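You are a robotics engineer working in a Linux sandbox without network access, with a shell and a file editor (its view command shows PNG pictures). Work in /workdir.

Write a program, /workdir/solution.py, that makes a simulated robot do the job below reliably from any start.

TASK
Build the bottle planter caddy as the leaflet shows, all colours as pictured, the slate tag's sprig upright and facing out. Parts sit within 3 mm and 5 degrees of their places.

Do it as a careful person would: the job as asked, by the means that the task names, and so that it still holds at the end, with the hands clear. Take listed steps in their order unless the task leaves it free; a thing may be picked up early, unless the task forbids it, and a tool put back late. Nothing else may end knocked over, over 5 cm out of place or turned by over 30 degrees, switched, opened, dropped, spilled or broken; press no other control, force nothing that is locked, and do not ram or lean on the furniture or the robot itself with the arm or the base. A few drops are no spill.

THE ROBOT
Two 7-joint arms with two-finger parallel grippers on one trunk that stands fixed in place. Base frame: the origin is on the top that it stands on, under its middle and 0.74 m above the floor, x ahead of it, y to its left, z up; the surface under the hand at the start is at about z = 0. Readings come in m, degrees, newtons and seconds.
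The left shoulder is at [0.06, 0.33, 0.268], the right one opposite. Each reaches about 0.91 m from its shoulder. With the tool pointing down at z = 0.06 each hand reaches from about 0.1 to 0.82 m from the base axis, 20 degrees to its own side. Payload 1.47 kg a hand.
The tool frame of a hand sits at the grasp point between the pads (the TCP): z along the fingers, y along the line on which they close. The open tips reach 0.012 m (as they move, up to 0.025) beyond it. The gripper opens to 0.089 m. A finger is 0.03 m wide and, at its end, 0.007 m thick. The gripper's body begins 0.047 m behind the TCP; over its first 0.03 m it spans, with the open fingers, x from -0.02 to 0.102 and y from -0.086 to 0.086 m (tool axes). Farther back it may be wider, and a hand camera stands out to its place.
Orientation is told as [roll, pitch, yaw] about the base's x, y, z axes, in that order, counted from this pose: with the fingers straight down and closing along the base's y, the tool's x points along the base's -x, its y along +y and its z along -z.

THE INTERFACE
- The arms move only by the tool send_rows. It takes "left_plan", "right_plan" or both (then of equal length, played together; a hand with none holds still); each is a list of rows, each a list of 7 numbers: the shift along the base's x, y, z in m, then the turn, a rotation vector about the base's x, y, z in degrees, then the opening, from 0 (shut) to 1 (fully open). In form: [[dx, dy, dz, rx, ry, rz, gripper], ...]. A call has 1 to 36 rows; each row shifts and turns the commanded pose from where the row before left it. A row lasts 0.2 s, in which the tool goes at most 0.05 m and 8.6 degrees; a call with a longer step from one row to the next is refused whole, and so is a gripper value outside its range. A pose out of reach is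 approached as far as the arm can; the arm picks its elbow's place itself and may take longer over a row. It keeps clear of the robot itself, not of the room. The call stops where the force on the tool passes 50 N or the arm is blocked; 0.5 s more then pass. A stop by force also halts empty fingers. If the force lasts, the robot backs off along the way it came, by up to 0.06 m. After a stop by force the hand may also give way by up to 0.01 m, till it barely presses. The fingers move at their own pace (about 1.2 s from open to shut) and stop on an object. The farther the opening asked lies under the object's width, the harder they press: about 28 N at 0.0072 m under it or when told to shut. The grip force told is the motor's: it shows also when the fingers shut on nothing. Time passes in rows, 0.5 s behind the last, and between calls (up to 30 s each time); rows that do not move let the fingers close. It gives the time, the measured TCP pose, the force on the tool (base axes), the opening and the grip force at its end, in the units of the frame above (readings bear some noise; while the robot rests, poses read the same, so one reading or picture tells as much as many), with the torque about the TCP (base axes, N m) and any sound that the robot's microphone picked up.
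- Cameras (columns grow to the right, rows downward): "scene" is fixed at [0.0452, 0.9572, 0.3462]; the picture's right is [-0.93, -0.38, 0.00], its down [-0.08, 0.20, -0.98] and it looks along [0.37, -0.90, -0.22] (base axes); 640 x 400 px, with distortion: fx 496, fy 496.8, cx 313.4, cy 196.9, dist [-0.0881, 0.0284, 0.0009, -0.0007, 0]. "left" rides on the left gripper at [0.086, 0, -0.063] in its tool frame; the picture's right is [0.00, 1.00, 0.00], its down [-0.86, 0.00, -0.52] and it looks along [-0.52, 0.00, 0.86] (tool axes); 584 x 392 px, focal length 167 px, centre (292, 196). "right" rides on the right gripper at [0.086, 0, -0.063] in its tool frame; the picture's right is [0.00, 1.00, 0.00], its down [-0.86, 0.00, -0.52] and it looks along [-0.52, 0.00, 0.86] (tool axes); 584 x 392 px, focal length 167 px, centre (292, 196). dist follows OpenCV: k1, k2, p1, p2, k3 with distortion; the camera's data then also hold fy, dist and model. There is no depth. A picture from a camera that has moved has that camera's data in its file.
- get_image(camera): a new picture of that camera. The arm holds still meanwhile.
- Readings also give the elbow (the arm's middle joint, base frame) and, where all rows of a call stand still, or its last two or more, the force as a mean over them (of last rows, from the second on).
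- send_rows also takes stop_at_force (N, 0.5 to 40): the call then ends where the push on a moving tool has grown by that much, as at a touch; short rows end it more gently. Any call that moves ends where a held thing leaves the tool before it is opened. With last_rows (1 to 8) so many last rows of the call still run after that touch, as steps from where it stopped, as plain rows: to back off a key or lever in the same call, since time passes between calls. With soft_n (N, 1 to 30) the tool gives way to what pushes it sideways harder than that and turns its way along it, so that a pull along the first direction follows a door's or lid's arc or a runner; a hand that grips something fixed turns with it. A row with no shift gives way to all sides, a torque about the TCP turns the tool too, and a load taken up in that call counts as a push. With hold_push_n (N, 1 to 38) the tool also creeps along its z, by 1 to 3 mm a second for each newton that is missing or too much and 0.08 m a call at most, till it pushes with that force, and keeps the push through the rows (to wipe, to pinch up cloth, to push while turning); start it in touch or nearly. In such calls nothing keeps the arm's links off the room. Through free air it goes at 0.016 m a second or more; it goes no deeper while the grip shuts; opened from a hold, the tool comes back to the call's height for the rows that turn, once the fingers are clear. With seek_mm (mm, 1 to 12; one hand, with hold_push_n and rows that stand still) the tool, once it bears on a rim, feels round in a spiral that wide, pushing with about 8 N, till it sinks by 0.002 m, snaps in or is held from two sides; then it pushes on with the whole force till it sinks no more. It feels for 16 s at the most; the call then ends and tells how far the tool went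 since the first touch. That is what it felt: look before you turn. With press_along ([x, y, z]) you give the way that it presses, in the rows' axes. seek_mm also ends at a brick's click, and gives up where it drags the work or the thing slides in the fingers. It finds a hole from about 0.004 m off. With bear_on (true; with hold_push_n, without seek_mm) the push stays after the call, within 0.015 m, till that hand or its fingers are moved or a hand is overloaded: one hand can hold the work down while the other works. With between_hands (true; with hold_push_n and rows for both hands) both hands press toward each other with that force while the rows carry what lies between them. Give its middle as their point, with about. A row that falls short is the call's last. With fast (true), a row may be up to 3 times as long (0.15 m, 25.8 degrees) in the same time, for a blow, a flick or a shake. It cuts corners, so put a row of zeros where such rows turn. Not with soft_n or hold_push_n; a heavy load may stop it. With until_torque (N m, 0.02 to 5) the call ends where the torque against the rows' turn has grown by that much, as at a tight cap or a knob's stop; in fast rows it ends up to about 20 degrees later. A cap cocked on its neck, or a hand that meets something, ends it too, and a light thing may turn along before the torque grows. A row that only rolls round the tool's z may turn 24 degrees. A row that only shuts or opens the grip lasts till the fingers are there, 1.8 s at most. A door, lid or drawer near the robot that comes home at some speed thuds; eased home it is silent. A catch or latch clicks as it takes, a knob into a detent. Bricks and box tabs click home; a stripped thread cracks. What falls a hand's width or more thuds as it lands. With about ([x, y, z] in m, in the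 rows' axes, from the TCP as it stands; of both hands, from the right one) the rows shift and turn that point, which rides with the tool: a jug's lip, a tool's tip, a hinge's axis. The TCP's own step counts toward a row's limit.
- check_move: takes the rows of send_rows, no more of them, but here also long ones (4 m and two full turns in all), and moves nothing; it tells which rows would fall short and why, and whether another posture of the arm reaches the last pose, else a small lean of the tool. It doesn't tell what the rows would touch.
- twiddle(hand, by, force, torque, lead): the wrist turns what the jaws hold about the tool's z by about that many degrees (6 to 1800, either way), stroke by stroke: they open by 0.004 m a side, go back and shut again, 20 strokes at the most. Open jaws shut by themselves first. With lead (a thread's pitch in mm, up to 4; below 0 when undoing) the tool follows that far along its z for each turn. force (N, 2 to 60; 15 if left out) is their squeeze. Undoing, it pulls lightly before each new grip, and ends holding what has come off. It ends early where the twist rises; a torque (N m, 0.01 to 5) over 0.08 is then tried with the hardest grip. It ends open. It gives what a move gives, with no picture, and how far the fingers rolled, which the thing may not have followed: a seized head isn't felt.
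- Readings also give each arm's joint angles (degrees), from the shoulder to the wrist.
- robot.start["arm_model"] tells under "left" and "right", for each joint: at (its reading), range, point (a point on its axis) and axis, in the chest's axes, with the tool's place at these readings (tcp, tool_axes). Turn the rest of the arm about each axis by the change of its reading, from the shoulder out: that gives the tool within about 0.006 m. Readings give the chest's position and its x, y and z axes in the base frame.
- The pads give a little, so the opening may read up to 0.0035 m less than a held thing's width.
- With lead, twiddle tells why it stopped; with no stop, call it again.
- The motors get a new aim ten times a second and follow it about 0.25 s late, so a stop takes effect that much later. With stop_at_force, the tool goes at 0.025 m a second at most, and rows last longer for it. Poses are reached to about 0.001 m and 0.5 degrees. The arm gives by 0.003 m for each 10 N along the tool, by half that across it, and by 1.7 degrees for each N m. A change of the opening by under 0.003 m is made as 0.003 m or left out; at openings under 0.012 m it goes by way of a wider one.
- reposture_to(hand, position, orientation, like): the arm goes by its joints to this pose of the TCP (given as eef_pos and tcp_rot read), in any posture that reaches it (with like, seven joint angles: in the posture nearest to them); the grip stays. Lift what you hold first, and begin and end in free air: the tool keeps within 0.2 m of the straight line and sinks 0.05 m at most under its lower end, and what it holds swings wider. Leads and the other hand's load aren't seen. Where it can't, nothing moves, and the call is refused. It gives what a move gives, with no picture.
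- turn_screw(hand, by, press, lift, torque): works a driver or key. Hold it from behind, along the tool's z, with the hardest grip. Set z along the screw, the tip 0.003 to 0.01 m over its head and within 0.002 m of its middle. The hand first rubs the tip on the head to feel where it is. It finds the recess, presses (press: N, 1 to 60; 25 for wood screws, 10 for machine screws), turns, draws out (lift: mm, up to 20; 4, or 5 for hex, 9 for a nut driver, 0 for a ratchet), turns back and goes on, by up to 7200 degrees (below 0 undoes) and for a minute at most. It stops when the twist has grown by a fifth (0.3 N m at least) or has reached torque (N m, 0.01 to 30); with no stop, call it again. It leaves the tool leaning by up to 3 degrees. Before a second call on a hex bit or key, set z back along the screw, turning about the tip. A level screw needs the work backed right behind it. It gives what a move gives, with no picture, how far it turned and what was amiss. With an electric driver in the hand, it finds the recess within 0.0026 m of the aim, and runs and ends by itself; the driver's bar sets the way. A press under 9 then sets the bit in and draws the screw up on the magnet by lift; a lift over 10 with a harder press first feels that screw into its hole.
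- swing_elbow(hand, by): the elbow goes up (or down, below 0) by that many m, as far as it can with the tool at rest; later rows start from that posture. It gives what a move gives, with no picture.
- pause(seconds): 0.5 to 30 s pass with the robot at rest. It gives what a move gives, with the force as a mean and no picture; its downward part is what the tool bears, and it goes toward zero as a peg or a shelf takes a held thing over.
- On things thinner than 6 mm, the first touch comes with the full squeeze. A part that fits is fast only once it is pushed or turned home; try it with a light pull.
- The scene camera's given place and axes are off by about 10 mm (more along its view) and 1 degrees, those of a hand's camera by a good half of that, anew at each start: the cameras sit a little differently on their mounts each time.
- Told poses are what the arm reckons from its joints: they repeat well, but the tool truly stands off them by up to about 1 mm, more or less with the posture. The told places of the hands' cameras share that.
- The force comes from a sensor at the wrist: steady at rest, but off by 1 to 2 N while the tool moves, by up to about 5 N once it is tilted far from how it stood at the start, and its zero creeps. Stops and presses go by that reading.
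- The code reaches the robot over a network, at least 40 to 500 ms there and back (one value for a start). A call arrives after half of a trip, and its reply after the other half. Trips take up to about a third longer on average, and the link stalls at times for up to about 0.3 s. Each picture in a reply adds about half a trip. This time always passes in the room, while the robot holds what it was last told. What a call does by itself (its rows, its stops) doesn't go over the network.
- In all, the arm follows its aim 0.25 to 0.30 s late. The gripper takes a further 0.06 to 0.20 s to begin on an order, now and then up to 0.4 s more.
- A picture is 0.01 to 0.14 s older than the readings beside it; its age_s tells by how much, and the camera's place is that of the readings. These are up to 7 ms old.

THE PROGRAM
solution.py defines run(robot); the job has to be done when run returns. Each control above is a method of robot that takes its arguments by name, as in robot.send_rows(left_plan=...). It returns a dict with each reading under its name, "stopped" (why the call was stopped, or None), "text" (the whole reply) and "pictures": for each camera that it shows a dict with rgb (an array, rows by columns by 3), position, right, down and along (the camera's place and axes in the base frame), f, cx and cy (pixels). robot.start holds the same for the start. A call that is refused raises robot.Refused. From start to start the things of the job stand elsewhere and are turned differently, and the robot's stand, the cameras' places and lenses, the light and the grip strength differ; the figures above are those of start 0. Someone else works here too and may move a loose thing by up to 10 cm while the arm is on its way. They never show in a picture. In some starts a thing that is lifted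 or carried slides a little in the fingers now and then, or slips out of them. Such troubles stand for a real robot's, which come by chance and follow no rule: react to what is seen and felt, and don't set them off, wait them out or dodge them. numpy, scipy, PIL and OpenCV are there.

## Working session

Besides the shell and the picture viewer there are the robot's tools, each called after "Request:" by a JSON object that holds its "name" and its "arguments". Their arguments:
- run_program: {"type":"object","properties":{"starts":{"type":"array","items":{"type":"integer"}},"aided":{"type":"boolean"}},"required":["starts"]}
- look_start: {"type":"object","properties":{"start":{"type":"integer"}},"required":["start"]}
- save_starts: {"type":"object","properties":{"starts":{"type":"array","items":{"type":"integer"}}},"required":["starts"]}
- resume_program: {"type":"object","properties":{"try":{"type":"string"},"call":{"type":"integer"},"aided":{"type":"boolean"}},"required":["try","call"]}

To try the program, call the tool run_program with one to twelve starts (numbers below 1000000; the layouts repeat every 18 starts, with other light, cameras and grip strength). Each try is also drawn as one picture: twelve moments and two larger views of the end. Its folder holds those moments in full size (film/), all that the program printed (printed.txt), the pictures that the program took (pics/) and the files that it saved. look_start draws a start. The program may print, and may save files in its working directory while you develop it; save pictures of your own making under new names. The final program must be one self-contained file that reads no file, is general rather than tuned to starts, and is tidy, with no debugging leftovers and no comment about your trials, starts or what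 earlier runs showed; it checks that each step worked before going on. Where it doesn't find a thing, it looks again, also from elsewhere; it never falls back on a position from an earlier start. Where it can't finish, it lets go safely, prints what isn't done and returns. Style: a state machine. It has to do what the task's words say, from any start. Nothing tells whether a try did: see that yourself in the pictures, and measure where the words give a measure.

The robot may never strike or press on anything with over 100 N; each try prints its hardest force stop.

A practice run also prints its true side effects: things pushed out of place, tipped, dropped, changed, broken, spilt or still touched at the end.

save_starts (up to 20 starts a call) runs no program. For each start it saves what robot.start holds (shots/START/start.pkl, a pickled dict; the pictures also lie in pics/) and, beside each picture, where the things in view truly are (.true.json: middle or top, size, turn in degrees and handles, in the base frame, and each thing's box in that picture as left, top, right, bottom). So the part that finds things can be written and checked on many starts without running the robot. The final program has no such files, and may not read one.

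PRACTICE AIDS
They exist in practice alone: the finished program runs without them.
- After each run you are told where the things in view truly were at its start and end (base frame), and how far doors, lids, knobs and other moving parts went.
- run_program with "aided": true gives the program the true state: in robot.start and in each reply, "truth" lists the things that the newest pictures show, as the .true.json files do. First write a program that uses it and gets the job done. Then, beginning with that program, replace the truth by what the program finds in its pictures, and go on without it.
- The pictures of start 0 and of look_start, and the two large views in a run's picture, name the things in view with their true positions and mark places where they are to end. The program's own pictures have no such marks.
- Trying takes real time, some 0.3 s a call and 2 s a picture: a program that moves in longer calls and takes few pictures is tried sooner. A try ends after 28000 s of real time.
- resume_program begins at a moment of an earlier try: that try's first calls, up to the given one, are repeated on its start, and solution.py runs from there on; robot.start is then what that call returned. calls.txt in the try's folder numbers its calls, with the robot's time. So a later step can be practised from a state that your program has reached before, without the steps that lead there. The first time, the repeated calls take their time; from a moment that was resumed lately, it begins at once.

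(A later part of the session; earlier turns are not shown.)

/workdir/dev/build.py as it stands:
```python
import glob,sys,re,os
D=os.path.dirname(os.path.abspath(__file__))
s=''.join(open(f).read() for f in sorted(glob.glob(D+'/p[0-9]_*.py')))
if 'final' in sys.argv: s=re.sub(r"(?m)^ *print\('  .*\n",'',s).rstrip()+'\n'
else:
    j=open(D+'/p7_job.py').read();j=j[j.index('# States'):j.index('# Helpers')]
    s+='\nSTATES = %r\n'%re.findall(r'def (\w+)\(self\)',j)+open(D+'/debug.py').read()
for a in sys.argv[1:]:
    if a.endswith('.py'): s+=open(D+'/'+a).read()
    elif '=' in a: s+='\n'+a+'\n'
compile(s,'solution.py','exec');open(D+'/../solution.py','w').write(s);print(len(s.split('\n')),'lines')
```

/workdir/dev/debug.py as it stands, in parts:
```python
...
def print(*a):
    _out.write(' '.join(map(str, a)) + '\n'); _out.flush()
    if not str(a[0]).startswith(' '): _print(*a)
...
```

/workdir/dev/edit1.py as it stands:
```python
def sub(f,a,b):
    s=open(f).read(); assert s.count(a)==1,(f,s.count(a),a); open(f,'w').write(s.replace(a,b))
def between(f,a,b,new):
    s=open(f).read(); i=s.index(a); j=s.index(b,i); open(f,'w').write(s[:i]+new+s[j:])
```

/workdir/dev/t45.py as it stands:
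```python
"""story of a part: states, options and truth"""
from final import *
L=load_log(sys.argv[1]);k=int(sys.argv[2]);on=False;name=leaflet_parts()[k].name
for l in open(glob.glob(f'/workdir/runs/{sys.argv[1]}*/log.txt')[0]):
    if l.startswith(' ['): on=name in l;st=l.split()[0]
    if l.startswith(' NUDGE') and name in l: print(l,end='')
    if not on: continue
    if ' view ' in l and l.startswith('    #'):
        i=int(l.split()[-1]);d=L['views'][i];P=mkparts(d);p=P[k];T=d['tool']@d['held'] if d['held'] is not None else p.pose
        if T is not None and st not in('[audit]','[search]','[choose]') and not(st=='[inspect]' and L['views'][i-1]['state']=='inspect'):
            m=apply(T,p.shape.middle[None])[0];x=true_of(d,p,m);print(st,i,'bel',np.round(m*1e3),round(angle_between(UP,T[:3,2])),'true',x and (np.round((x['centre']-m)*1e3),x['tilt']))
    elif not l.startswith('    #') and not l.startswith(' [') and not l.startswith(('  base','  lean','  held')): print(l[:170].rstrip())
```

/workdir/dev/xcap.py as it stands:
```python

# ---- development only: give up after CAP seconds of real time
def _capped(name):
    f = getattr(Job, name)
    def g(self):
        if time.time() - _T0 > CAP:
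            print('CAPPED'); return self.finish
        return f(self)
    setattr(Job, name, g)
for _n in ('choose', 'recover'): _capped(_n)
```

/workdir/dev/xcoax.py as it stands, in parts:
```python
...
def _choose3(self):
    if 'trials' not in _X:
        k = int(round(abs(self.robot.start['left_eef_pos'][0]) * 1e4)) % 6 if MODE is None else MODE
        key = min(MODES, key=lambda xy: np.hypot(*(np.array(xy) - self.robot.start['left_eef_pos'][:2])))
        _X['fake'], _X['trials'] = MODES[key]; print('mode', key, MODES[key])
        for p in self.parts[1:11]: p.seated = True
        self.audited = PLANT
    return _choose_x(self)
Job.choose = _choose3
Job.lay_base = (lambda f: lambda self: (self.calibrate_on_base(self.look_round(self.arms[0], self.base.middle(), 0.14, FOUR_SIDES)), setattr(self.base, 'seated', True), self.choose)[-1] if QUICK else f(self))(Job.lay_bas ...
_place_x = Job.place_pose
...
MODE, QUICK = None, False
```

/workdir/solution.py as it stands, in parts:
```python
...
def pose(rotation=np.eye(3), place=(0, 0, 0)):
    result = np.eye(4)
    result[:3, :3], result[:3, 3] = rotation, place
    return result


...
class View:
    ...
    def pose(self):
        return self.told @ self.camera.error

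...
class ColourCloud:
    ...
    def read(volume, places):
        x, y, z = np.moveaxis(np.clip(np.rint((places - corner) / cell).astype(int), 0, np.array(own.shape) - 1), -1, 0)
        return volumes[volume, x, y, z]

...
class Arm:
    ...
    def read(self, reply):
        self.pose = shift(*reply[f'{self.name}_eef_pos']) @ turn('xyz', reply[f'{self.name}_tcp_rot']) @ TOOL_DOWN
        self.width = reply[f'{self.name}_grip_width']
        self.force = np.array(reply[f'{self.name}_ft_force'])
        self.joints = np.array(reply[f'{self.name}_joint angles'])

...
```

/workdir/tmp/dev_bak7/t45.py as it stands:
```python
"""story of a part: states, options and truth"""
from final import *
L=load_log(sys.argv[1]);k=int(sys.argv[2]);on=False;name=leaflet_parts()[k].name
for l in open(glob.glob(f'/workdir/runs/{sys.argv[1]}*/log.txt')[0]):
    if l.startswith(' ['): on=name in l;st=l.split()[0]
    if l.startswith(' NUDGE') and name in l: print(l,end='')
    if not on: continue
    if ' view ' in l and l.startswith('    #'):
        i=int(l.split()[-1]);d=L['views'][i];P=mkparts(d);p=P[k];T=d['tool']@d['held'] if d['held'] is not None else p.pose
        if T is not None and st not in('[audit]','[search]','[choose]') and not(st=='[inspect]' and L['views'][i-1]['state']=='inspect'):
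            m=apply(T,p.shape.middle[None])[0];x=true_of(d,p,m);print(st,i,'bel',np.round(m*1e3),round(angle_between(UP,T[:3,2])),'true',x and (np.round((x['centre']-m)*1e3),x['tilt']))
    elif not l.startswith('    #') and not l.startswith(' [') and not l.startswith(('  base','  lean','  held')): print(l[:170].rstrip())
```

```bash
cd /workdir/dev; python3 - <<'E'
from edit1 import *
sub('xcoax.py','''        k = int(round(abs(self.robot.start['left_eef_pos'][0]) * 1e4)) % 6 if MODE is None else MODE
''','')
sub('xcoax.py',"self.robot.start['left_eef_pos'][:2]","self.base.pose[:2, 3]")
s=open('xcoax.py').read()
s='\n'.join(l for l in s.split('\n') if not l.startswith('Job.lay_base') and not l.startswith('MODE,'))
s+='''
MODES = {(0.236, 0.088): (False, [(0, -2.2, 0), (0, 0, 2.4), (2.2, 0, 0), (0, 2.2, -1)]),
         (0.31, 0.21): (False, [(0, 2.5, 0), (1.5, -1, -2.5), (0, 0, 8)]),
         (0.275, 0.034): (True, []),
         (0.317, 0.118): (False, [(0, -1.8, 1.8), (-2.5, 0, 0), (0, 3, 3), (0, 0, -3)]),
         (0.187, 0.519): (False, [(0, 2, 0), (0, -1, 2.5), (0, -3, 0), (1.5, 1.5, 1.5)]),
         (0.297, 0.207): (True, [])}
'''
open('xcoax.py','w').write(s)
E
python3 build.py xcoax.py xcap.py CAP=1250; python3 - <<'E'
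import importlib.util,os
os.chdir('/workdir/tmp')
sp=importlib.util.spec_from_file_location('s','/workdir/solution.py');m=importlib.util.module_from_spec(sp);sp.loader.exec_module(m);print(m.STATES)
E
sed -n '/def seat/,/def release/p' p7_job.py | head -5
```

```text
2163 lines
['survey', 'lay_base', 'choose', 'audit', 'search', 'inspect', 'plan', 'drag', 'approach', 'grip', 'slide_base', 'carry', 'seat', 'coax', 'release', 'verify', 'probe', 'recover', 'finish']
    def seat(self):
        """Lowers the part into its place by touch.  Where it lands on the rim, tries again a little to one side."""
        part, arm = self.part, self.arm
        arm.settle(lifted(self.place_pose(), self.height()), self.held, tolerance=1.5 * MM)
        if arm.send([lifted(self.place_pose(), part.kind.depth + 6 * MM)], 4 * MM, stop_at_force=4):
```

Request:
{"name": "run_program", "arguments": {"starts": [100,97,93,95,94,103], "aided": true}}

```text
start 100: the program ran to its end; ended at 922 s after 550 calls; force stops 0; side effects: none; picture: runs/044_start100/film.png
truly, at the start (base frame, m): caddy base middle [0.236, 0.088, 0.017], turned 7.0 degrees; green bottle cup middle [0.07, 0.21, 0.035], turned -171.0 degrees; green bottle neck middle [0.483, 0.405, 0.04], turned 93.0 degrees; green succulent middle [0.428, -0.177, 0.031], turned 100.0 degrees; amber bottle cup middle [0.372, 0.445, 0.035], turned -178.0 degrees; amber bottle neck middle [0.426, 0.241, 0.04], turned 152.0 degrees; purple succulent middle [0.213, -0.207, 0.031], turned -64.0 degrees; blue bottle cup middle [0.273, 0.223, 0.035], turned -52.0 degrees; blue bottle neck middle [0.28, 0.409, 0.04], turned -97.0 degrees; yellow succulent middle [0.29, -0.11, 0.031], turned -70.0 degrees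; end board middle [0.369, -0.285, 0.115], turned 7.0 degrees; end board middle [0.438, -0.276, 0.115], turned 7.0 degrees; handle bar middle [0.463, 0.015, 0.019], turned -91.0 degrees; engraved slate tag middle [0.299, -0.294, 0.037], turned -83.0 degrees; planter leaflet middle [0.619, 0.026, 0.133], turned -93.0 degrees; green lantern pane middle [0.392, -0.408, 0.071], turned -90.0 degrees
truly, at the end (base frame, m): caddy base middle [0.236, 0.088, 0.017], turned 7.0 degrees; green bottle cup middle [0.07, 0.21, 0.035], turned -171.0 degrees; green bottle neck middle [0.483, 0.405, 0.04], turned 93.0 degrees; green succulent middle [0.428, -0.177, 0.031], turned 100.0 degrees; amber bottle cup middle [0.372, 0.445, 0.035], turned -178.0 degrees; amber bottle neck middle [0.426, 0.241, 0.04], turned 152.0 degrees; purple succulent middle [0.213, -0.207, 0.031], turned -64.0 degrees; blue bottle cup middle [0.273, 0.223, 0.035], turned -52.0 degrees; blue bottle neck middle [0.28, 0.409, 0.04], turned -97.0 degrees; yellow succulent middle [0.29, -0.11, 0.031], turned -70.0 degrees; end board middle [0.357, 0.103, 0.117], turned 7.0 degrees; end board middle [0.115, 0.072, 0.117], turned 8.0 degrees; handle bar middle [0.237, 0.088, 0.207], turned 7.0 degrees; engraved slate tag middle [0.299, -0.294, 0.037], turned -83.0 degrees
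truly, parts that move: door lever turns from 0 (shut) to 40 (open) degrees: -0 at the start, -0 to -0 on the way, -0 at the end
mode (0.236, 0.088) (False, [(0, -2.2, 0), (0, 0, 2.4), (2.2, 0, 0), (0, 2.2, -1)])
TRIAL ok (0, -2.2, 0)
TRIAL ok (0, 0, 2.4)
TRIAL ok (2.2, 0, 0)
TRIAL ok (0, 2.2, -1)
The caddy is built.
sim 922.2 MB 605 cpu 113 real 1140 views 94

start 97: the program ran to its end; ended at 908 s after 631 calls; force stops 0; side effects: none; picture: runs/044_start97/film.png
truly, at the start (base frame, m): caddy base middle [0.31, 0.21, 0.017], turned -90.0 degrees; green bottle cup middle [0.172, 0.197, 0.035], turned 32.0 degrees; green bottle neck middle [0.25, 0.632, 0.04], turned 147.0 degrees; green succulent middle [0.442, 0.001, 0.031], turned -60.0 degrees; amber bottle cup middle [0.366, 0.405, 0.035], turned -75.0 degrees; amber bottle neck middle [0.527, 0.509, 0.04], turned -159.0 degrees; purple succulent middle [0.537, -0.119, 0.031], turned -153.0 degrees; blue bottle cup middle [0.265, 0.443, 0.035], turned -160.0 degrees; blue bottle neck middle [0.181, 0.384, 0.04], turned -4.0 degrees; yellow succulent middle [0.343, 0.005, 0.031], turned 41.0 degrees; end board middle [0.365, -0.1, 0.115], turned 0.0 degrees; end board middle [0.435, -0.1, 0.115], turned 0.0 degrees; handle bar middle [0.445, 0.2, 0.019], turned -87.0 degrees; engraved slate tag middle [0.295, -0.1, 0.037], turned -90.0 degrees; green lantern pane middle [0.392, -0.208, 0.071], turned -90.0 degrees; blue lantern pane middle [0.342, -0.208, 0.071], turned -90.0 degrees
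truly, at the end (base frame, m): caddy base middle [0.31, 0.21, 0.017], turned -90.0 degrees; green bottle cup middle [0.172, 0.197, 0.035], turned 32.0 degrees; green bottle neck middle [0.25, 0.632, 0.04], turned 147.0 degrees; green succulent middle [0.442, 0.001, 0.031], turned -60.0 degrees; amber bottle cup middle [0.366, 0.405, 0.035], turned -75.0 degrees; amber bottle neck middle [0.527, 0.509, 0.04], turned -159.0 degrees; purple succulent middle [0.537, -0.119, 0.031], turned -153.0 degrees; blue bottle cup middle [0.265, 0.443, 0.035], turned -160.0 degrees; blue bottle neck middle [0.181, 0.384, 0.04], turned -4.0 degrees; yellow succulent middle [0.343, 0.005, 0.031], turned 41.0 degrees; end board middle [0.31, 0.332, 0.117], turned 90.0 degrees; end board middle [0.31, 0.088, 0.117], turned 90.0 degrees; handle bar middle [0.311, 0.21, 0.207], turned -90.0 degrees; engraved slate tag middle [0.295, -0.1, 0.037], turned -90.0 degrees
mode (0.31, 0.21) (False, [(0, 2.5, 0), (1.5, -1, -2.5), (0, 0, 8)])
TRIAL ok (0, 2.5, 0)
TRIAL ok (1.5, -1, -2.5)
handle: it does not go on
TRIAL failed (0, 0, 8)
The caddy is built.
sim 907.7 MB 601 cpu 95 real 1205 views 111

start 93: the program ran to its end; ended at 1106 s after 730 calls; force stops 0; side effects: none; picture: runs/044_start93/film.png
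truly, at the start (base frame, m): caddy base middle [0.275, 0.034, 0.017], turned -88.0 degrees; green bottle cup middle [0.234, 0.456, 0.035], turned -172.0 degrees; green bottle neck middle [0.483, 0.358, 0.04], turned 83.0 degrees; green succulent middle [0.394, -0.137, 0.031], turned 153.0 degrees; amber bottle cup middle [0.376, 0.503, 0.035], turned 172.0 degrees; amber bottle neck middle [0.148, 0.202, 0.04], turned 59.0 degrees; purple succulent middle [0.143, -0.053, 0.031], turned 61.0 degrees; blue bottle cup middle [0.359, 0.257, 0.035], turned 93.0 degrees; blue bottle neck middle [0.208, 0.291, 0.04], turned -135.0 degrees; yellow succulent middle [0.586, -0.213, 0.031], turned -42.0 degrees; end board middle [0.315, -0.25, 0.115], turned 0.0 degrees; end board middle [0.385, -0.25, 0.115], turned 0.0 degrees; handle bar middle [0.406, 0.062, 0.019], turned -83.0 degrees; engraved slate tag middle [0.245, -0.25, 0.037], turned -90.0 degrees; red lantern pane middle [0.392, -0.358, 0.071], turned -90.0 degrees; green lantern pane middle [0.342, -0.358, 0.071], turned -90.0 degrees
truly, at the end (base frame, m): caddy base middle [0.275, 0.034, 0.017], turned -88.0 degrees; green bottle cup middle [0.234, 0.456, 0.035], turned -172.0 degrees; green bottle neck middle [0.483, 0.358, 0.04], turned 83.0 degrees; green succulent middle [0.279, 0.103, 0.077], turned -38.0 degrees; amber bottle cup middle [0.376, 0.503, 0.035], turned 172.0 degrees; amber bottle neck middle [0.148, 0.202, 0.04], turned 59.0 degrees; purple succulent middle [0.143, -0.053, 0.031], turned 61.0 degrees; blue bottle cup middle [0.359, 0.257, 0.035], turned 93.0 degrees; blue bottle neck middle [0.208, 0.291, 0.04], turned -135.0 degrees; yellow succulent middle [0.586, -0.213, 0.031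], turned -42.0 degrees; end board middle [0.272, 0.057, 0.04], turned 44.0 degrees; end board middle [0.446, -0.162, 0.006], turned 127.0 degrees; handle bar middle [0.405, 0.061, 0.019], turned -83.0 degrees; engraved slate tag middle [0.245, -0.25, 0.037], turned -90.0 degrees
truly, parts that move: door lever turns from 0 (shut) to 40 (open) degrees: -0 at the start, -0 to -0 on the way, -0 at the end
mode (0.275, 0.034) (True, [])
FAKE board
handle: it does not go on
green succulent: it leans
left end board: it is not in its place
right end board: it is not in its place
green succulent: it is not where it was
green succulent: it does not go in
green succulent: it does not go in
CAPPED
Not done: green succulent, left end board, right end board, handle.
sim 1106.0 MB 601 cpu 117 real 1399 views 155

start 95: the program ran to its end; ended at 967 s after 695 calls; force stops 0; side effects: none; picture: runs/044_start95/film.png
truly, at the start (base frame, m): caddy base middle [0.317, 0.118, 0.017], turned -94.0 degrees; green bottle cup middle [0.179, 0.28, 0.035], turned 157.0 degrees; green bottle neck middle [0.41, 0.492, 0.04], turned -62.0 degrees; green succulent middle [0.197, 0.037, 0.031], turned 97.0 degrees; amber bottle cup middle [0.198, 0.186, 0.035], turned 105.0 degrees; amber bottle neck middle [0.233, 0.446, 0.04], turned 115.0 degrees; purple succulent middle [0.24, -0.096, 0.031], turned -154.0 degrees; blue bottle cup middle [0.317, 0.528, 0.035], turned 0.0 degrees; blue bottle neck middle [0.527, 0.406, 0.04], turned -90.0 degrees; yellow succulent middle [0.435, -0.086, 0.031], turned 136.0 degrees; end board middle [0.365, -0.2, 0.115], turned 0.0 degrees; end board middle [0.435, -0.2, 0.115], turned 0.0 degrees; handle bar middle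 [0.457, 0.156, 0.019], turned -104.0 degrees; engraved slate tag middle [0.295, -0.2, 0.037], turned -90.0 degrees; blue lantern pane middle [0.342, -0.308, 0.071], turned -90.0 degrees; green lantern pane middle [0.392, -0.308, 0.071], turned -90.0 degrees
truly, at the end (base frame, m): caddy base middle [0.317, 0.118, 0.017], turned -94.0 degrees; green bottle cup middle [0.179, 0.28, 0.035], turned 157.0 degrees; green bottle neck middle [0.41, 0.492, 0.04], turned -62.0 degrees; green succulent middle [0.197, 0.037, 0.031], turned 97.0 degrees; amber bottle cup middle [0.198, 0.186, 0.035], turned 105.0 degrees; amber bottle neck middle [0.233, 0.446, 0.04], turned 115.0 degrees; purple succulent middle [0.24, -0.096, 0.031], turned -154.0 degrees; blue bottle cup middle [0.317, 0.528, 0.035], turned 0.0 degrees; blue bottle neck middle [0.527, 0.406, 0.04], turned -90.0 degrees; yellow succulent middle [0.435, -0.086, 0.031], turned 136.0 degrees; end board middle [0.326, 0.239, 0.117], turned 86.0 degrees; end board middle [0.308, -0.004, 0.117], turned 86.0 degrees; handle bar middle [0.456, 0.157, 0.019], turned -104.0 degrees; engraved slate tag middle [0.295, -0.2, 0.037], turned -90.0 degrees; planter leaflet middle [0.624, 0.11, 0.133], turned -90.0 degrees; grooved post middle [0.393, -0.72, 0.075], turned -90.0 degrees
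truly, parts that move: door lever turns from 0 (shut) to 40 (open) degrees: -0 at the start, -0 to -0 on the way, -0 at the end
mode (0.317, 0.118) (False, [(0, -1.8, 1.8), (-2.5, 0, 0), (0, 3, 3), (0, 0, -3)])
TRIAL ok (0, -1.8, 1.8)
TRIAL ok (-2.5, 0, 0)
handle: it does not go on
TRIAL failed (0, 3, 3)
CAPPED
Not done: handle.
sim 966.9 MB 605 cpu 92 real 1286 views 123

start 94: the program ran to its end; ended at 643 s after 475 calls; force stops 0; side effects: none; picture: runs/044_start94/film.png
truly, at the start (base frame, m): caddy base middle [0.187, 0.519, 0.017], turned 146.0 degrees; green bottle cup middle [0.381, 0.718, 0.035], turned -71.0 degrees; green bottle neck middle [0.504, 0.845, 0.04], turned -58.0 degrees; green succulent middle [0.532, 0.153, 0.031], turned -23.0 degrees; amber bottle cup middle [0.415, 0.904, 0.035], turned 40.0 degrees; amber bottle neck middle [0.224, 0.805, 0.04], turned -170.0 degrees; purple succulent middle [0.248, 0.33, 0.031], turned -53.0 degrees; blue bottle cup middle [0.135, 0.705, 0.035], turned -75.0 degrees; blue bottle neck middle [0.33, 0.91, 0.04], turned 103.0 degrees; yellow succulent middle [0.2, 0.19, 0.031], turned 104.0 degrees; end board middle [0.36, 0.219, 0.115], turned 3.0 degrees; end board middle [0.43, 0.223, 0.115], turned 3.0 degrees; handle bar middle [0.418, 0.436, 0.019], turned -78.0 degrees; engraved slate tag middle [0.29, 0.216, 0.037], turned -87.0 degrees; red lantern pane middle [0.442, 0.092, 0.071], turned -90.0 degrees; green lantern pane middle [0.392, 0.092, 0.071], turned -90.0 degrees
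truly, at the end (base frame, m): caddy base middle [0.187, 0.519, 0.017], turned 147.0 degrees; green bottle cup middle [0.381, 0.718, 0.035], turned -71.0 degrees; green bottle neck middle [0.504, 0.845, 0.04], turned -58.0 degrees; green succulent middle [0.532, 0.153, 0.031], turned -23.0 degrees; amber bottle cup middle [0.415, 0.904, 0.035], turned 40.0 degrees; amber bottle neck middle [0.224, 0.805, 0.04], turned -170.0 degrees; purple succulent middle [0.248, 0.33, 0.031], turned -53.0 degrees; blue bottle cup middle [0.135, 0.705, 0.035], turned -75.0 degrees; blue bottle neck middle [0.33, 0.91, 0.04], turned 103.0 degrees; yellow succulent middle [0.2, 0.19, 0.031], turned 104.0 degrees; end board middle [0.289, 0.452, 0.117], turned 147.0 degrees; end board middle [0.085, 0.586, 0.117], turned 147.0 degrees; handle bar middle [0.186, 0.519, 0.207], turned -33.0 degrees; engraved slate tag middle [0.29, 0.216, 0.037], turned -87.0 degrees
mode (0.187, 0.519) (False, [(0, 2, 0), (0, -1, 2.5), (0, -3, 0), (1.5, 1.5, 1.5)])
TRIAL ok (0, 2, 0)
TRIAL ok (0, -1, 2.5)
TRIAL ok (0, -3, 0)
TRIAL ok (1.5, 1.5, 1.5)
The caddy is built.
sim 643.4 MB 602 cpu 82 real 893 views 86

start 103: the program ran to its end; ended at 1136 s after 775 calls; force stops 0; side effects: none; picture: runs/044_start103/film.png
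truly, at the start (base frame, m): caddy base middle [0.297, 0.207, 0.017], turned -93.0 degrees; green bottle cup middle [0.567, 0.582, 0.035], turned -33.0 degrees; green bottle neck middle [0.452, 0.44, 0.04], turned 63.0 degrees; green succulent middle [0.185, -0.165, 0.031], turned 42.0 degrees; amber bottle cup middle [0.347, 0.596, 0.035], turned -84.0 degrees; amber bottle neck middle [0.364, 0.425, 0.04], turned -139.0 degrees; purple succulent middle [0.181, 0.166, 0.031], turned -165.0 degrees; blue bottle cup middle [0.115, 0.431, 0.035], turned -4.0 degrees; blue bottle neck middle [0.228, 0.524, 0.04], turned 170.0 degrees; yellow succulent middle [0.144, 0.09, 0.031], turned -92.0 degrees; end board middle [0.381, -0.083, 0.115], turned 4.0 degrees; end board middle [0.451, -0.078, 0.115], turned 4.0 degrees; handle bar middle [0.442, 0.131, 0.018], turned -68.0 degrees; engraved slate tag middle [0.311, -0.088, 0.037], turned -86.0 degrees; bottle neck rack middle [0.365, 0.52, 0.017], turned -90.0 degrees; planter leaflet middle [0.631, 0.17, 0.133], turned -90.0 degrees
truly, at the end (base frame, m): caddy base middle [0.297, 0.207, 0.017], turned -93.0 degrees; green bottle cup middle [0.567, 0.582, 0.035], turned -33.0 degrees; green bottle neck middle [0.452, 0.44, 0.04], turned 63.0 degrees; green succulent middle [0.185, -0.165, 0.031], turned 42.0 degrees; amber bottle cup middle [0.347, 0.596, 0.035], turned -84.0 degrees; amber bottle neck middle [0.364, 0.425, 0.04], turned -139.0 degrees; purple succulent middle [0.181, 0.166, 0.031], turned -165.0 degrees; blue bottle cup middle [0.115, 0.431, 0.035], turned -4.0 degrees; blue bottle neck middle [0.228, 0.524, 0.04], turned 170.0 degrees; yellow succulent middle [0.144, 0.09, 0.031], turned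 -92.0 degrees; end board middle [0.302, 0.229, 0.04], turned 136.0 degrees; end board middle [0.298, 0.451, 0.03], turned 90.0 degrees; handle bar middle [0.442, 0.129, 0.018], turned -68.0 degrees; engraved slate tag middle [0.31, -0.088, 0.037], turned -86.0 degrees
truly, parts that move: door lever turns from 0 (shut) to 40 (open) degrees: -0 at the start, -0 to -0 on the way, -0 at the end
mode (0.297, 0.207) (True, [])
FAKE board
handle: it does not go on
left end board: it is not in its place
right end board: it is not in its place
left end board: it does not go in
left end board: it does not go in
CAPPED
Not done: left end board, right end board, handle.
sim 1135.7 MB 803 cpu 214 real 1443 views 184
```

```bash
cd /workdir/runs; for d in 044_*; do echo "$d: $(awk '/\[seat\] handle/{s=1} s&&/seated\?/{printf "%s/%s ", $2, $3} /TRIAL|does not|not in its/{printf "<%s> ", $0}' $d/log.txt)"; done; echo; awk '/\[seat\] handle/{s=1} s' 044_start103/log.txt | grep -v "check every\|view\|reposture" | sed 's/ j\[[^]]*\]//; s/^ *//' | cut -c1-135 | head -48
```

```text
044_start100: 20.7/8.9 21.0/8.6 20.2/8.4 19.8/8.3 3.1/1.3 <TRIAL ok (0, -2.2, 0)> 21.9/14.3 21.8/13.5 22.2/13.9 3.2/1.3 <TRIAL ok (0, 0, 2.4)> 3.2/1.3 <TRIAL ok (2.2, 0, 0)> 20.0/8.6 21.6/8.8 21.7/8.7 20.5/8.5 21.9/8.9 21.2/8.9 21.2/8.7 21.8/8.7 20.4/8.5 21.0/8.7 21.3/8.7 2.1/1.4 <TRIAL ok (0, 2.2, -1)> 
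044_start103: 28.4/-17.6 <handle: it does not go on> 2.0/1.3 <left end board: it is not in its place> <right end board: it is not in its place> 33.1/33.0 32.1/31.8 31.8/31.7 31.5/31.5 31.5/31.2 31.6/31.6 31.6/31.2 32.4/32.3 31.7/31.4 32.6/32.4 31.4/31.1 31.6/31.3 31.4/31.2 <left end board: it does not go in> 30.7/30.7 30.8/30.8 30.9/30.5 31.9/31.9 30.9/30.5 31.3/31.0 31.3/31.2 31.8/31.6 31.0/30.8 31.5/30.8 31.7/31.2 32.5/32.4 31.3/31.0 <left end board: it does not go in> 
044_start93: 31.2/-23.9 <handle: it does not go on> 3.7/-1.0 <left end board: it is not in its place> <right end board: it is not in its place> 32.7/-32.7 32.6/-32.5 31.2/-31.2 30.8/-30.8 31.4/-31.4 31.6/-31.6 30.1/-30.1 32.2/-32.2 31.9/-31.8 32.9/-32.8 31.6/-31.5 32.3/-32.3 32.6/-32.6 <green succulent: it does not go in> 32.5/-32.5 31.4/-31.4 32.0/-32.0 31.9/-31.9 32.5/-32.5 31.3/-31.2 32.5/-32.2 32.2/-32.1 31.0/-30.9 32.2/-32.1 32.6/-32.4 32.5/-32.3 32.3/-32.1 <green succulent: it does not go in> 
044_start94: 15.0/11.6 13.5/11.3 2.9/0.3 <TRIAL ok (0, 2, 0)> 20.1/7.6 21.6/7.7 23.0/8.5 20.9/8.5 21.6/8.1 20.2/8.3 19.2/8.2 3.7/1.5 <TRIAL ok (0, -1, 2.5)> 17.8/12.2 19.6/11.7 19.5/13.2 3.1/1.1 <TRIAL ok (0, -3, 0)> 20.6/20.1 21.3/20.2 2.1/1.7 <TRIAL ok (1.5, 1.5, 1.5)> 
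044_start95: 2.5/-0.3 <TRIAL ok (0, -1.8, 1.8)> 20.8/20.2 19.8/19.2 20.2/19.2 20.6/20.0 21.0/20.3 19.9/7.6 19.6/6.7 21.5/7.7 20.6/7.4 1.2/-0.7 <TRIAL ok (-2.5, 0, 0)> 21.0/20.0 21.8/19.0 21.0/19.0 20.7/18.5 19.4/10.0 21.8/9.6 19.0/8.7 21.4/9.9 20.3/8.1 21.7/10.1 21.5/8.1 19.8/8.6 20.7/8.4 <handle: it does not go on> <TRIAL failed (0, 3, 3)> 1.6/0.8 
044_start97: 21.6/13.4 22.3/12.9 22.2/13.5 22.5/13.8 2.2/0.6 <TRIAL ok (0, 2.5, 0)> 20.2/12.3 20.9/12.6 2.4/-0.6 <TRIAL ok (1.5, -1, -2.5)> 21.5/7.7 21.6/7.9 22.6/7.6 22.8/7.9 24.1/9.1 21.6/7.6 21.6/7.5 22.0/7.9 21.1/7.3 21.0/7.6 22.4/7.6 22.3/7.5 25.1/9.0 <handle: it does not go on> <TRIAL failed (0, 0, 8)> 1.5/0.7 1.6/-0.7 

[seat] handle t379 real507
#274 t380 l n1 d[0.  1.8 0. ] r[-1.   0.   0.2] g20 F5 -> p[293.7 173.  281.1] w31.9 F[-0.6  0.  -0.8] 
#275 t381 l n1 d[-0.2 -0.4 -0. ] r[ 0.1  0.3 -0.4] g20 F5 -> p[293.8 171.9 280.3] w31.9 F[-0.4  0.  -0.9] 
#276 t383 l n6 d[ -0.4   0.5 -22.4] r[-0.  -0.2  0.1] g20 F4 -> p[292.9 172.4 258.1] w31.9 F[-0.5  0.  -0.6] 
held handle [63 65 65 39 16 14 14 15 70] 8 [ 0.6  0.1  1.5 -0.  -1.   0.2]
base nan [0. 0. 0. 0. 0. 0.]
#278 t384 l n1 d[0.3 0.  0. ] r[-0.  -0.2  0.2] g20 F5 -> p[292.9 173.3 259.2] w31.9 F[-0.7  0.  -0.6] 
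#279 t384 l n1 d[ 0.4 -0.5 -0.7] r[-0.3  0.4  0.3] g20 F5 -> p[293.5 172.3 258. ] w31.9 F[-0.4  0.1 -0.2] 
#280 t391 l n29 d[ -0.1   0.1 -28.5] r[ 0.1 -0.2 -0.3] g20 F3 -> p[293.5 172.3 229.7] w31.9 F[-0.6 -0.2  2.1] 
#281 t394 l n12 d[0. 0. 0.] r[0. 0. 0.] g20 press -> p[293.5 172.6 222.6] w31.9 F[-0.2 -0.3  2.1] 
#282 t397 l n12 d[0. 0. 0.] r[0. 0. 0.] g20 press -> p[293.7 171.7 217.6] w31.9 F[-0.1 -0.8  3. ] 
#283 t400 l n12 d[0. 0. 0.] r[0. 0. 0.] g20 press -> p[293.9 172.6 211.8] w31.9 F[-0.6 -0.3  2.4] 
#284 t401 l n1 d[0.  0.  2.3] r[ 0. -0.  0.] g20 -> p[293.5 172.6 213. ] w31.9 F[-0.8  0.2 -0.9] 
#285 t401 l n1 d[ 0.1  0.1 -1.2] r[ 0.5 -0.1  0. ] g20 -> p[293.8 172.1 212.4] w31.9 F[-0.3 -0.3 -0.7] 
held handle [63 49 32 27 26 23 22 21 61] 0 [-1.8  0.  -4.5 -0.  -6.8  0.2]
seated? 28.4 -17.6
[coax] handle t401 real532
handle: it does not go on
[recover] handle t401 real532
#287 t404 l n8 d[-0.3 -3.4 75. ] r[-0.  0.  0.] g20 -> p[292.6 169.2 286.8] w31.9 F[-0.6 -0.1 -0.9] 
[carry] handle t404 real535
#290 t405 l n1 d[-0.  0. 20.] r[ 0.  0. -0.] g20 -> p[292.9 169.2 306.7] w31.9 F[-0.4  0.  -0.8] 
#291 t407 l n6 d[161.4 -72.1   0.1] r[-1.3 -0.5 24.9] g20 -> p[454.6  97.1 307.3] w31.9 F[-0.7  0.1 -0.7] 
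#292 t409 l n6 d[  -0.3   -0.  -155.7] r[0.1 0.3 0.1] g20 -> p[454.3  96.6 151.2] w31.9 F[-0.7  0.2 -0.8] 
held handle [46 48 30 28 23 20 20 19 67] 8 [-0.8 -0.1 -4.8 -0.  -7.9  0.3]
[seat] handle t409 real540
#294 t410 l n1 d[-0.6  1.9  0. ] r[-1.1 -0.5  0.2] g20 F5 -> p[453.4  98.8 151.2] w31.9 F[-0.4  0.1 -0.8] 
#295 t415 l n22 d[  0.3  -0.3 -85.4] r[ 0.1 -0.2  0.2] g20 F4 -> p[453.7  98.6  65.6] w31.9 F[-0.7  0.2 -0.7] 
held handle [43 35 30 22 19 18 22 17 53] 8 [-1.  -0.1 -4.9 -0.  -7.6  0.3]
#297 t416 l n1 d[-0.  -0.4 -0.1] r[ 0.4  0.3 -0.3] g20 F5 -> p[453.6  98.5  65.4] w31.9 F[-0.8  0.  -0.9] 
#298 t422 l n29 d[  0.1  -0.3 -28.9] r[ 0.1 -0.1  0.2] g20 F3 -> p[454.1  98.4  40.7] w31.9 F[-0.5 -0.3 -0.1] stopped in row 27 (left h
held handle [33 31 25 20 20 19 20 17 47] 8 [-1.2  0.1 -4.9 -0.1 -7.4  0.3]
seated? 2.0 1.3
[release] handle t422 real552
#300 t423 l n1 d[0. 0. 0.] r[-0.  0. -0.] g41 -> p[454.1  98.4  40.7] w41.2 F[-0.6  0.   0. ] 
#301 t426 l n10 d[ 0.   0.  98.6] r[-0.  0. -0.] g41 -> p[453.8  98.4 140.2] w41.2 F[-0.6  0.  -0.2] 
[inspect] handle t426 real556
#303 t427 l n2 d[ 0.  -0.  49.8] r[-0. -0. -0.] g89 -> p[453.4  98.5 189.3] w88.8 F[-0.6  0.  -0.2] 
#304 t431 l n16 d[-52.5  30.1   0.7] r[   4.    -0.8 -110.1] g89 -> p[401. 129. 190.] w88.8 F[-0.7 -0.1 -0.1] 
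#307 t434 l n9 d[ 21.3 -34.2   0. ] r[-0.1  0.4 60.1] g89 -> p[423.2  94.5 190.7] w88.8 F[-0.5 -0.2  0.2] 
#308 t435 l n2 d[ -0.9   0.3 -60.7] r[ 0.1 -0.3 -0.2] g89 -> p[421.9  94.9 129.9] w88.8 F[-0.6 -0.3 -0.2] 
#311 t437 l n9 d[40.3  1.6  0.1] r[ 0.2 -0.3 59.9] g89 -> p[461.9  96.4 130. ] w88.8 F[-0.5 -0.1 -0.2] 
#314 t440 l n9 d[18.9 35.5 -0. ] r[-0.4 -0.2 60.2] g89 -> p[480.8 132.4 129.9] w88.8 F[-0.8 -0.4 -0.2] 
#317 t442 l n9 d[-21.4  33.3   0.1] r[ 0.  0. 60.] g89 -> p[459.8 165.3 129.6] w88.8 F[-0.6 -0.2 -0.1] 
#320 t445 l n9 d[-40.3  -1.2   0.4] r[-0.2 -0.1 59.9] g89 -> p[419.1 163.8 130.7] w88.8 F[-0.7 -0.3 -0.2] 
relocate handle 0.54 [(0.58, [440, 129, 18], 5, False), (0.46, [440, 129, 18], 5, True)]
[choose] handle t445 real586
[audit] handle t445 real586
```

```bash
cd /workdir/dev; python3 t45.py 044_start103 11 | cut -c1-170 | tail -32; python3 t45.py 044_start103 13 | cut -c1-170 | head -30
```

```text
  seated? 31.9 31.9
[seat] 166 bel [299. 327. 163.] 1 true (array([ 1., -0., 12.]), 0)
[seat] 167 bel [302. 328. 149.] 1 true (array([ 1., -1., -0.]), 0)
  seated? 30.9 30.5
[seat] 168 bel [302. 328. 163.] 1 true (array([ 1., -1., 12.]), 0)
[seat] 169 bel [299. 330. 149.] 0 true (array([ 1., -1.,  0.]), 0)
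  seated? 31.3 31.0
[seat] 170 bel [299. 329. 163.] 0 true (array([ 1., -0., 12.]), 0)
[seat] 171 bel [303. 327. 149.] 0 true (array([ 0., -1., -0.]), 0)
  seated? 31.3 31.2
[seat] 172 bel [302. 327. 163.] 0 true (array([ 1.,  0., 12.]), 0)
[seat] 173 bel [303. 329. 149.] 0 true (array([1., 0., 0.]), 1)
  seated? 31.8 31.6
[seat] 174 bel [303. 330. 163.] 0 true (array([ 0., -1., 12.]), 1)
[seat] 175 bel [300. 327. 148.] 0 true (array([ 0., -1.,  1.]), 0)
  seated? 31.0 30.8
[seat] 176 bel [299. 326. 163.] 0 true (array([ 1., -0., 12.]), 1)
[seat] 177 bel [302. 330. 149.] 0 true (array([ 1., -0.,  0.]), 0)
  seated? 31.5 30.8
[seat] 178 bel [301. 331. 163.] 1 true (array([ 1., -0., 12.]), 0)
[seat] 179 bel [301. 324. 148.] 0 true (array([ 1., -0.,  1.]), 1)
  seated? 31.7 31.2
[seat] 180 bel [302. 324. 163.] 0 true (array([ 0.,  0., 12.]), 0)
[seat] 181 bel [298. 328. 148.] 0 true (array([ 1., -1.,  1.]), 1)
  seated? 32.5 32.4
[seat] 182 bel [298. 327. 163.] 1 true (array([ 1., -0., 12.]), 0)
[seat] 183 bel [304. 327. 148.] 0 true (array([ 1., -0.,  1.]), 0)
  seated? 31.3 31.0
left end board: it does not go in
CAPPED
Not done: left end board, right end board, handle.
sim 1135.7 MB 803 cpu 214 real 1443 views 184
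  option left 0.2 open 0.048 [[459.0, -31.0, 37.0, 143.0, 3.0, 4.0], [283.0, -34.0, 228.0, 121.0, -0.0, 0.0]]
[approach] 54 bel [441. 130.  19.] 5 true (array([ 2.,  1., -1.]), 5)
  seen handle 0.46 0.54 [0.8 1.  2. ]
[grip] 55 bel [442. 131.  21.] 3 true (array([ 0., -0., -3.]), 5)
[carry] 56 bel [296. 206. 256.] 0 true (array([ 1., -0.,  0.]), 2)
[carry] 57 bel [236. 209. 275.] 1 true (array([1., 0., 1.]), 2)
[seat] 58 bel [294. 207. 233.] 0 true (array([1., 0., 0.]), 1)
[seat] 59 bel [295. 206. 186.] 0 true (array([1., 1., 7.]), 8)
  seated? 28.4 -17.6
handle: it does not go on
[carry] 60 bel [441. 130. 131.] 5 true (array([ 1., -2.,  0.]), 6)
[seat] 61 bel [441. 130.  45.] 5 true (array([ 1., -1.,  0.]), 5)
[seat] 62 bel [441. 130.  20.] 5 true (array([ 1., -1., -0.]), 5)
  seated? 2.0 1.3
[inspect] 63 bel [441. 130.  19.] 5 true (array([ 1., -1., -1.]), 5)
  relocate handle 0.54 [(0.58, [440, 129, 18], 5, False), (0.46, [440, 129, 18], 5, True)]
  check left end board 6 3.7 0.08 -0.04
left end board: it is not in its place
  check right end board 6 4.2 0.1 -0.01
right end board: it is not in its place
```

```bash
cd /workdir/dev; python3 build.py final; python3 unused.py; wc -l ../solution.py; cp ../solution.py ../tmp/final_v4.py; diff ../tmp/final_v3.py ../tmp/final_v4.py; ls /workdir; cat m42.py; cat meas.py | head -60
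```

```text
2029 lines
unused: ['numpy']
limbs {'eye'}
undefined set()
longest [138, 139, 140, 140, 141]
2028 ../solution.py
1249,1250c1249,1250
<     def press(self, unloaded):
<         """Pushes straight down and gives way to the sides till the tool has come to rest.
---
>     def press(self, unloaded, floor):
>         """Pushes straight down and gives way to the sides till the tool has come to rest, or has sunk under a floor.
1258c1258
<             if np.linalg.norm((self.pose - before)[:3, 3]) < 0.8 * MM:
---
>             if np.linalg.norm((self.pose - before)[:3, 3]) < 0.8 * MM or self.pose[2, 3] < floor:
1454a1455
> PATIENCE = 2  # after more setbacks than this, a part in hand is put aside
1533c1534,1537
<         """Necks and succulents sit like ball joints.  Any that leans is to be seated anew, before more is built over it."""
---
>         """Checks the work before more is built over it.
> 
>         A board that has left its place is to be fetched again.  Necks and succulents sit like ball joints; any that leans is seated anew.
>         """
1537a1542,1544
>             if part.kind is BOARD and part.seated and not confirmed(part, part.pose, views):
>                 print(f'{part.name}: it is not in its place')
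>                 part.lose()
1695c1702
<         part, arm, depth = self.part, self.arm, self.part.kind.depth
---
>         part, arm = self.part, self.arm
1697c1704
<         if arm.send([lifted(self.place_pose(), depth + 6 * MM)], 4 * MM, stop_at_force=4):
---
>         if arm.send([lifted(self.place_pose(), part.kind.depth + 6 * MM)], 4 * MM, stop_at_force=4):
1699c1706
<         for along, across in PECKS * (1 + self.setbacks % 3 / 3):
---
>         for offset in PECKS * (1 + self.setbacks % 3 / 3):
1701,1711c1708
<             closing = arm.pose[:3, 1]
<             place = shift(*along * np.cross(closing, UP) + across * closing) @ self.place_pose()
<             arm.settle(lifted(place, self.height()), self.held)
<             unloaded = arm.force
<             arm.send([lifted(place, -3 * MM)], MM, stop_at_force=3)
<             self.check_hold()
<             if self.height() < depth and part.waypoint is None:
<                 arm.press(unloaded)
<             self.check_hold()
<             self.measure_load(arm.look())
<             if misfit(part, part.pose, self.goal()) < depth / 2:
---
>             if self.peck(self.place_pose(), *offset):
1712a1710,1711
>             if part.kind is HANDLE and part.waypoint is None:
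>                 return self.coax
1717a1717,1731
>     def coax(self):
>         """Tries the handle a little to each side and hardly lifts it: one end may be on its tenon, and could draw that board out.
> 
>         If that fails, the handle is to be put aside, so that the boards can be checked.
>         """
>         arm, place = self.arm, lifted(self.arm.pose, -self.height())
>         for offset in PECKS[1:]:
>             if self.height() < -self.part.kind.depth / 2:
>                 break
>             arm.move([lifted(arm.pose, 8 * MM)], 2 * MM)
>             if self.peck(place, *offset):
>                 return self.release
>         self.setbacks += PATIENCE
>         raise Trouble('it does not go on')
> 
1746c1760
<             if self.setbacks > 2 or self.part.waypoint is not None:
---
>             if self.setbacks > PATIENCE or self.part.waypoint is not None:
1840a1855,1868
>     def peck(self, place, along, across):
>         """Lowers the load toward a tool pose, or a little beside it, till it touches, and presses it.  Tells whether it has gone in."""
>         part, arm, depth, closing = self.part, self.arm, self.part.kind.depth, self.arm.pose[:3, 1]
>         place = shift(*along * np.cross(closing, UP) + across * closing) @ place
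>         arm.settle(lifted(place, arm.pose[2, 3] - place[2, 3]), self.held)
>         unloaded = arm.force
>         arm.send([lifted(place, -3 * MM)], MM, stop_at_force=3)
>         self.check_hold()
>         if self.height() < depth and part.waypoint is None:
>             arm.press(unloaded, place[2, 3] - 0.75 * depth)
>         self.check_hold()
>         self.measure_load(arm.look())
>         return misfit(part, part.pose, self.goal()) < depth / 2
> 
1894,1899c1922
<         if self.part.waypoint is not None:
<             return self.part.waypoint
<         if self.part.kind is HANDLE:
<             left, right = (apply(part.pose, BOARD_SHOULDER * UP[None])[0] for part in self.parts if part.kind is BOARD)
<             return shift(*(left + right) / 2) @ turn('z', np.degrees(np.arctan2(*(right - left)[1::-1])))
<         return self.base.pose @ self.part.seat
---
>         return self.base.pose @ self.part.seat if self.part.waypoint is None else self.part.waypoint
1986c2009
<         """Measures the base and the boards in it.  Tells whether the pictures show enough of them."""
---
>         """Measures where the base is.  Tells whether the pictures show enough of it."""
1994,1997d2016
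<         for board in self.parts:
<             if board.kind is BOARD and board.seated and self.part.kind is HANDLE:
<                 frame, support = fit(board.shape, board.pose, views, (0.3, 0.3, 0.3, 0.5, 0.5, 0.5), 3 * MM, about=board.pose)
<                 board.pose = frame if support > 0.4 else board.pose
dev
e1.py
e2.py
e3.py
e4.py
explib.py
geo.py
kin.py
lay.py
m1.py
m2.py
m3.py
pics
runs
shots
showlog.py
solution.py
start0
tmp
tools_mont.py
from meas import *
D={93:[275,34,-88, 281,104,49,281,104,72,281,104,111, 282,34,49,283,34,72,282,34,111, 285,-36,49,285,-36,72,286,-36,111, 271,156,117,278,-88,117,275,35,207,235,33,39,-88],
94:[187,519,146, 240,473,49,240,474,72,240,474,111,182,513,49,182,513,72,182,513,111,124,551,49,123,551,71,123,551,111,288,451,117,85,586,117,187,519,207,208,552,39,147],
95:[317,118,-94,331,187,49,331,187,71,331,187,111,325,117,49,325,116,71,324,116,111,320,47,49,320,47,71,319,47,111,326,240,117,307,-4,117,317,118,207,278,120,39,-94],
96:[229,585,2,158,590,49,159,590,71,159,590,111,229,593,49,230,593,71,229,593,111,299,597,49,299,597,71,299,597,111,350,591,117,107,580,117,229,586,207,231,546,39,3],
97:[310,210,-90,318,280,49,318,280,71,318,280,111,318,210,49,318,209,71,318,209,111,318,140,49,319,139,71,318,139,111,310,332,117,310,88,117,310,209,207,271,209,39,-90],
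99:[310,110,-90,318,180,49,318,180,72,318,180,111,318,110,49,318,110,72,319,110,111,318,41,49,318,41,72,318,40,111,310,232,117,310,-12,117,310,110,207,271,110,39,-90]}
for n,v in D.items(): meas(n,v)
"""ends: start -> base(x,y,yaw), then [cup,neck,plant]x3, boards, handle(+yaw), tag(+yaw) in mm as reported"""
import numpy as np
def meas(n,v):
    bx,by,yaw=v[:3];c,s=np.cos(np.radians(yaw)),np.sin(np.radians(yaw))
    P=np.array(v[3:42],float).reshape(13,3);d=P[:,:2]-(bx,by);L=np.c_[d@(c,s),d@(-s,c),P[:,2]]
    want=[(x,8,z) for x in(-70,0,70) for z in(49,71.5,111)]+[(np.sign(L[9,0])*122,0,116.5),(-np.sign(L[9,0])*122,0,116.5),(0,0,206.5),(0,-39,39)]
    e=np.linalg.norm(L-want,axis=1);print(n,'max mm %.1f'%e.max(),np.round(e,1).tolist(),'tag yaw off',(v[42]-yaw+180)%360-180)
    return L
```

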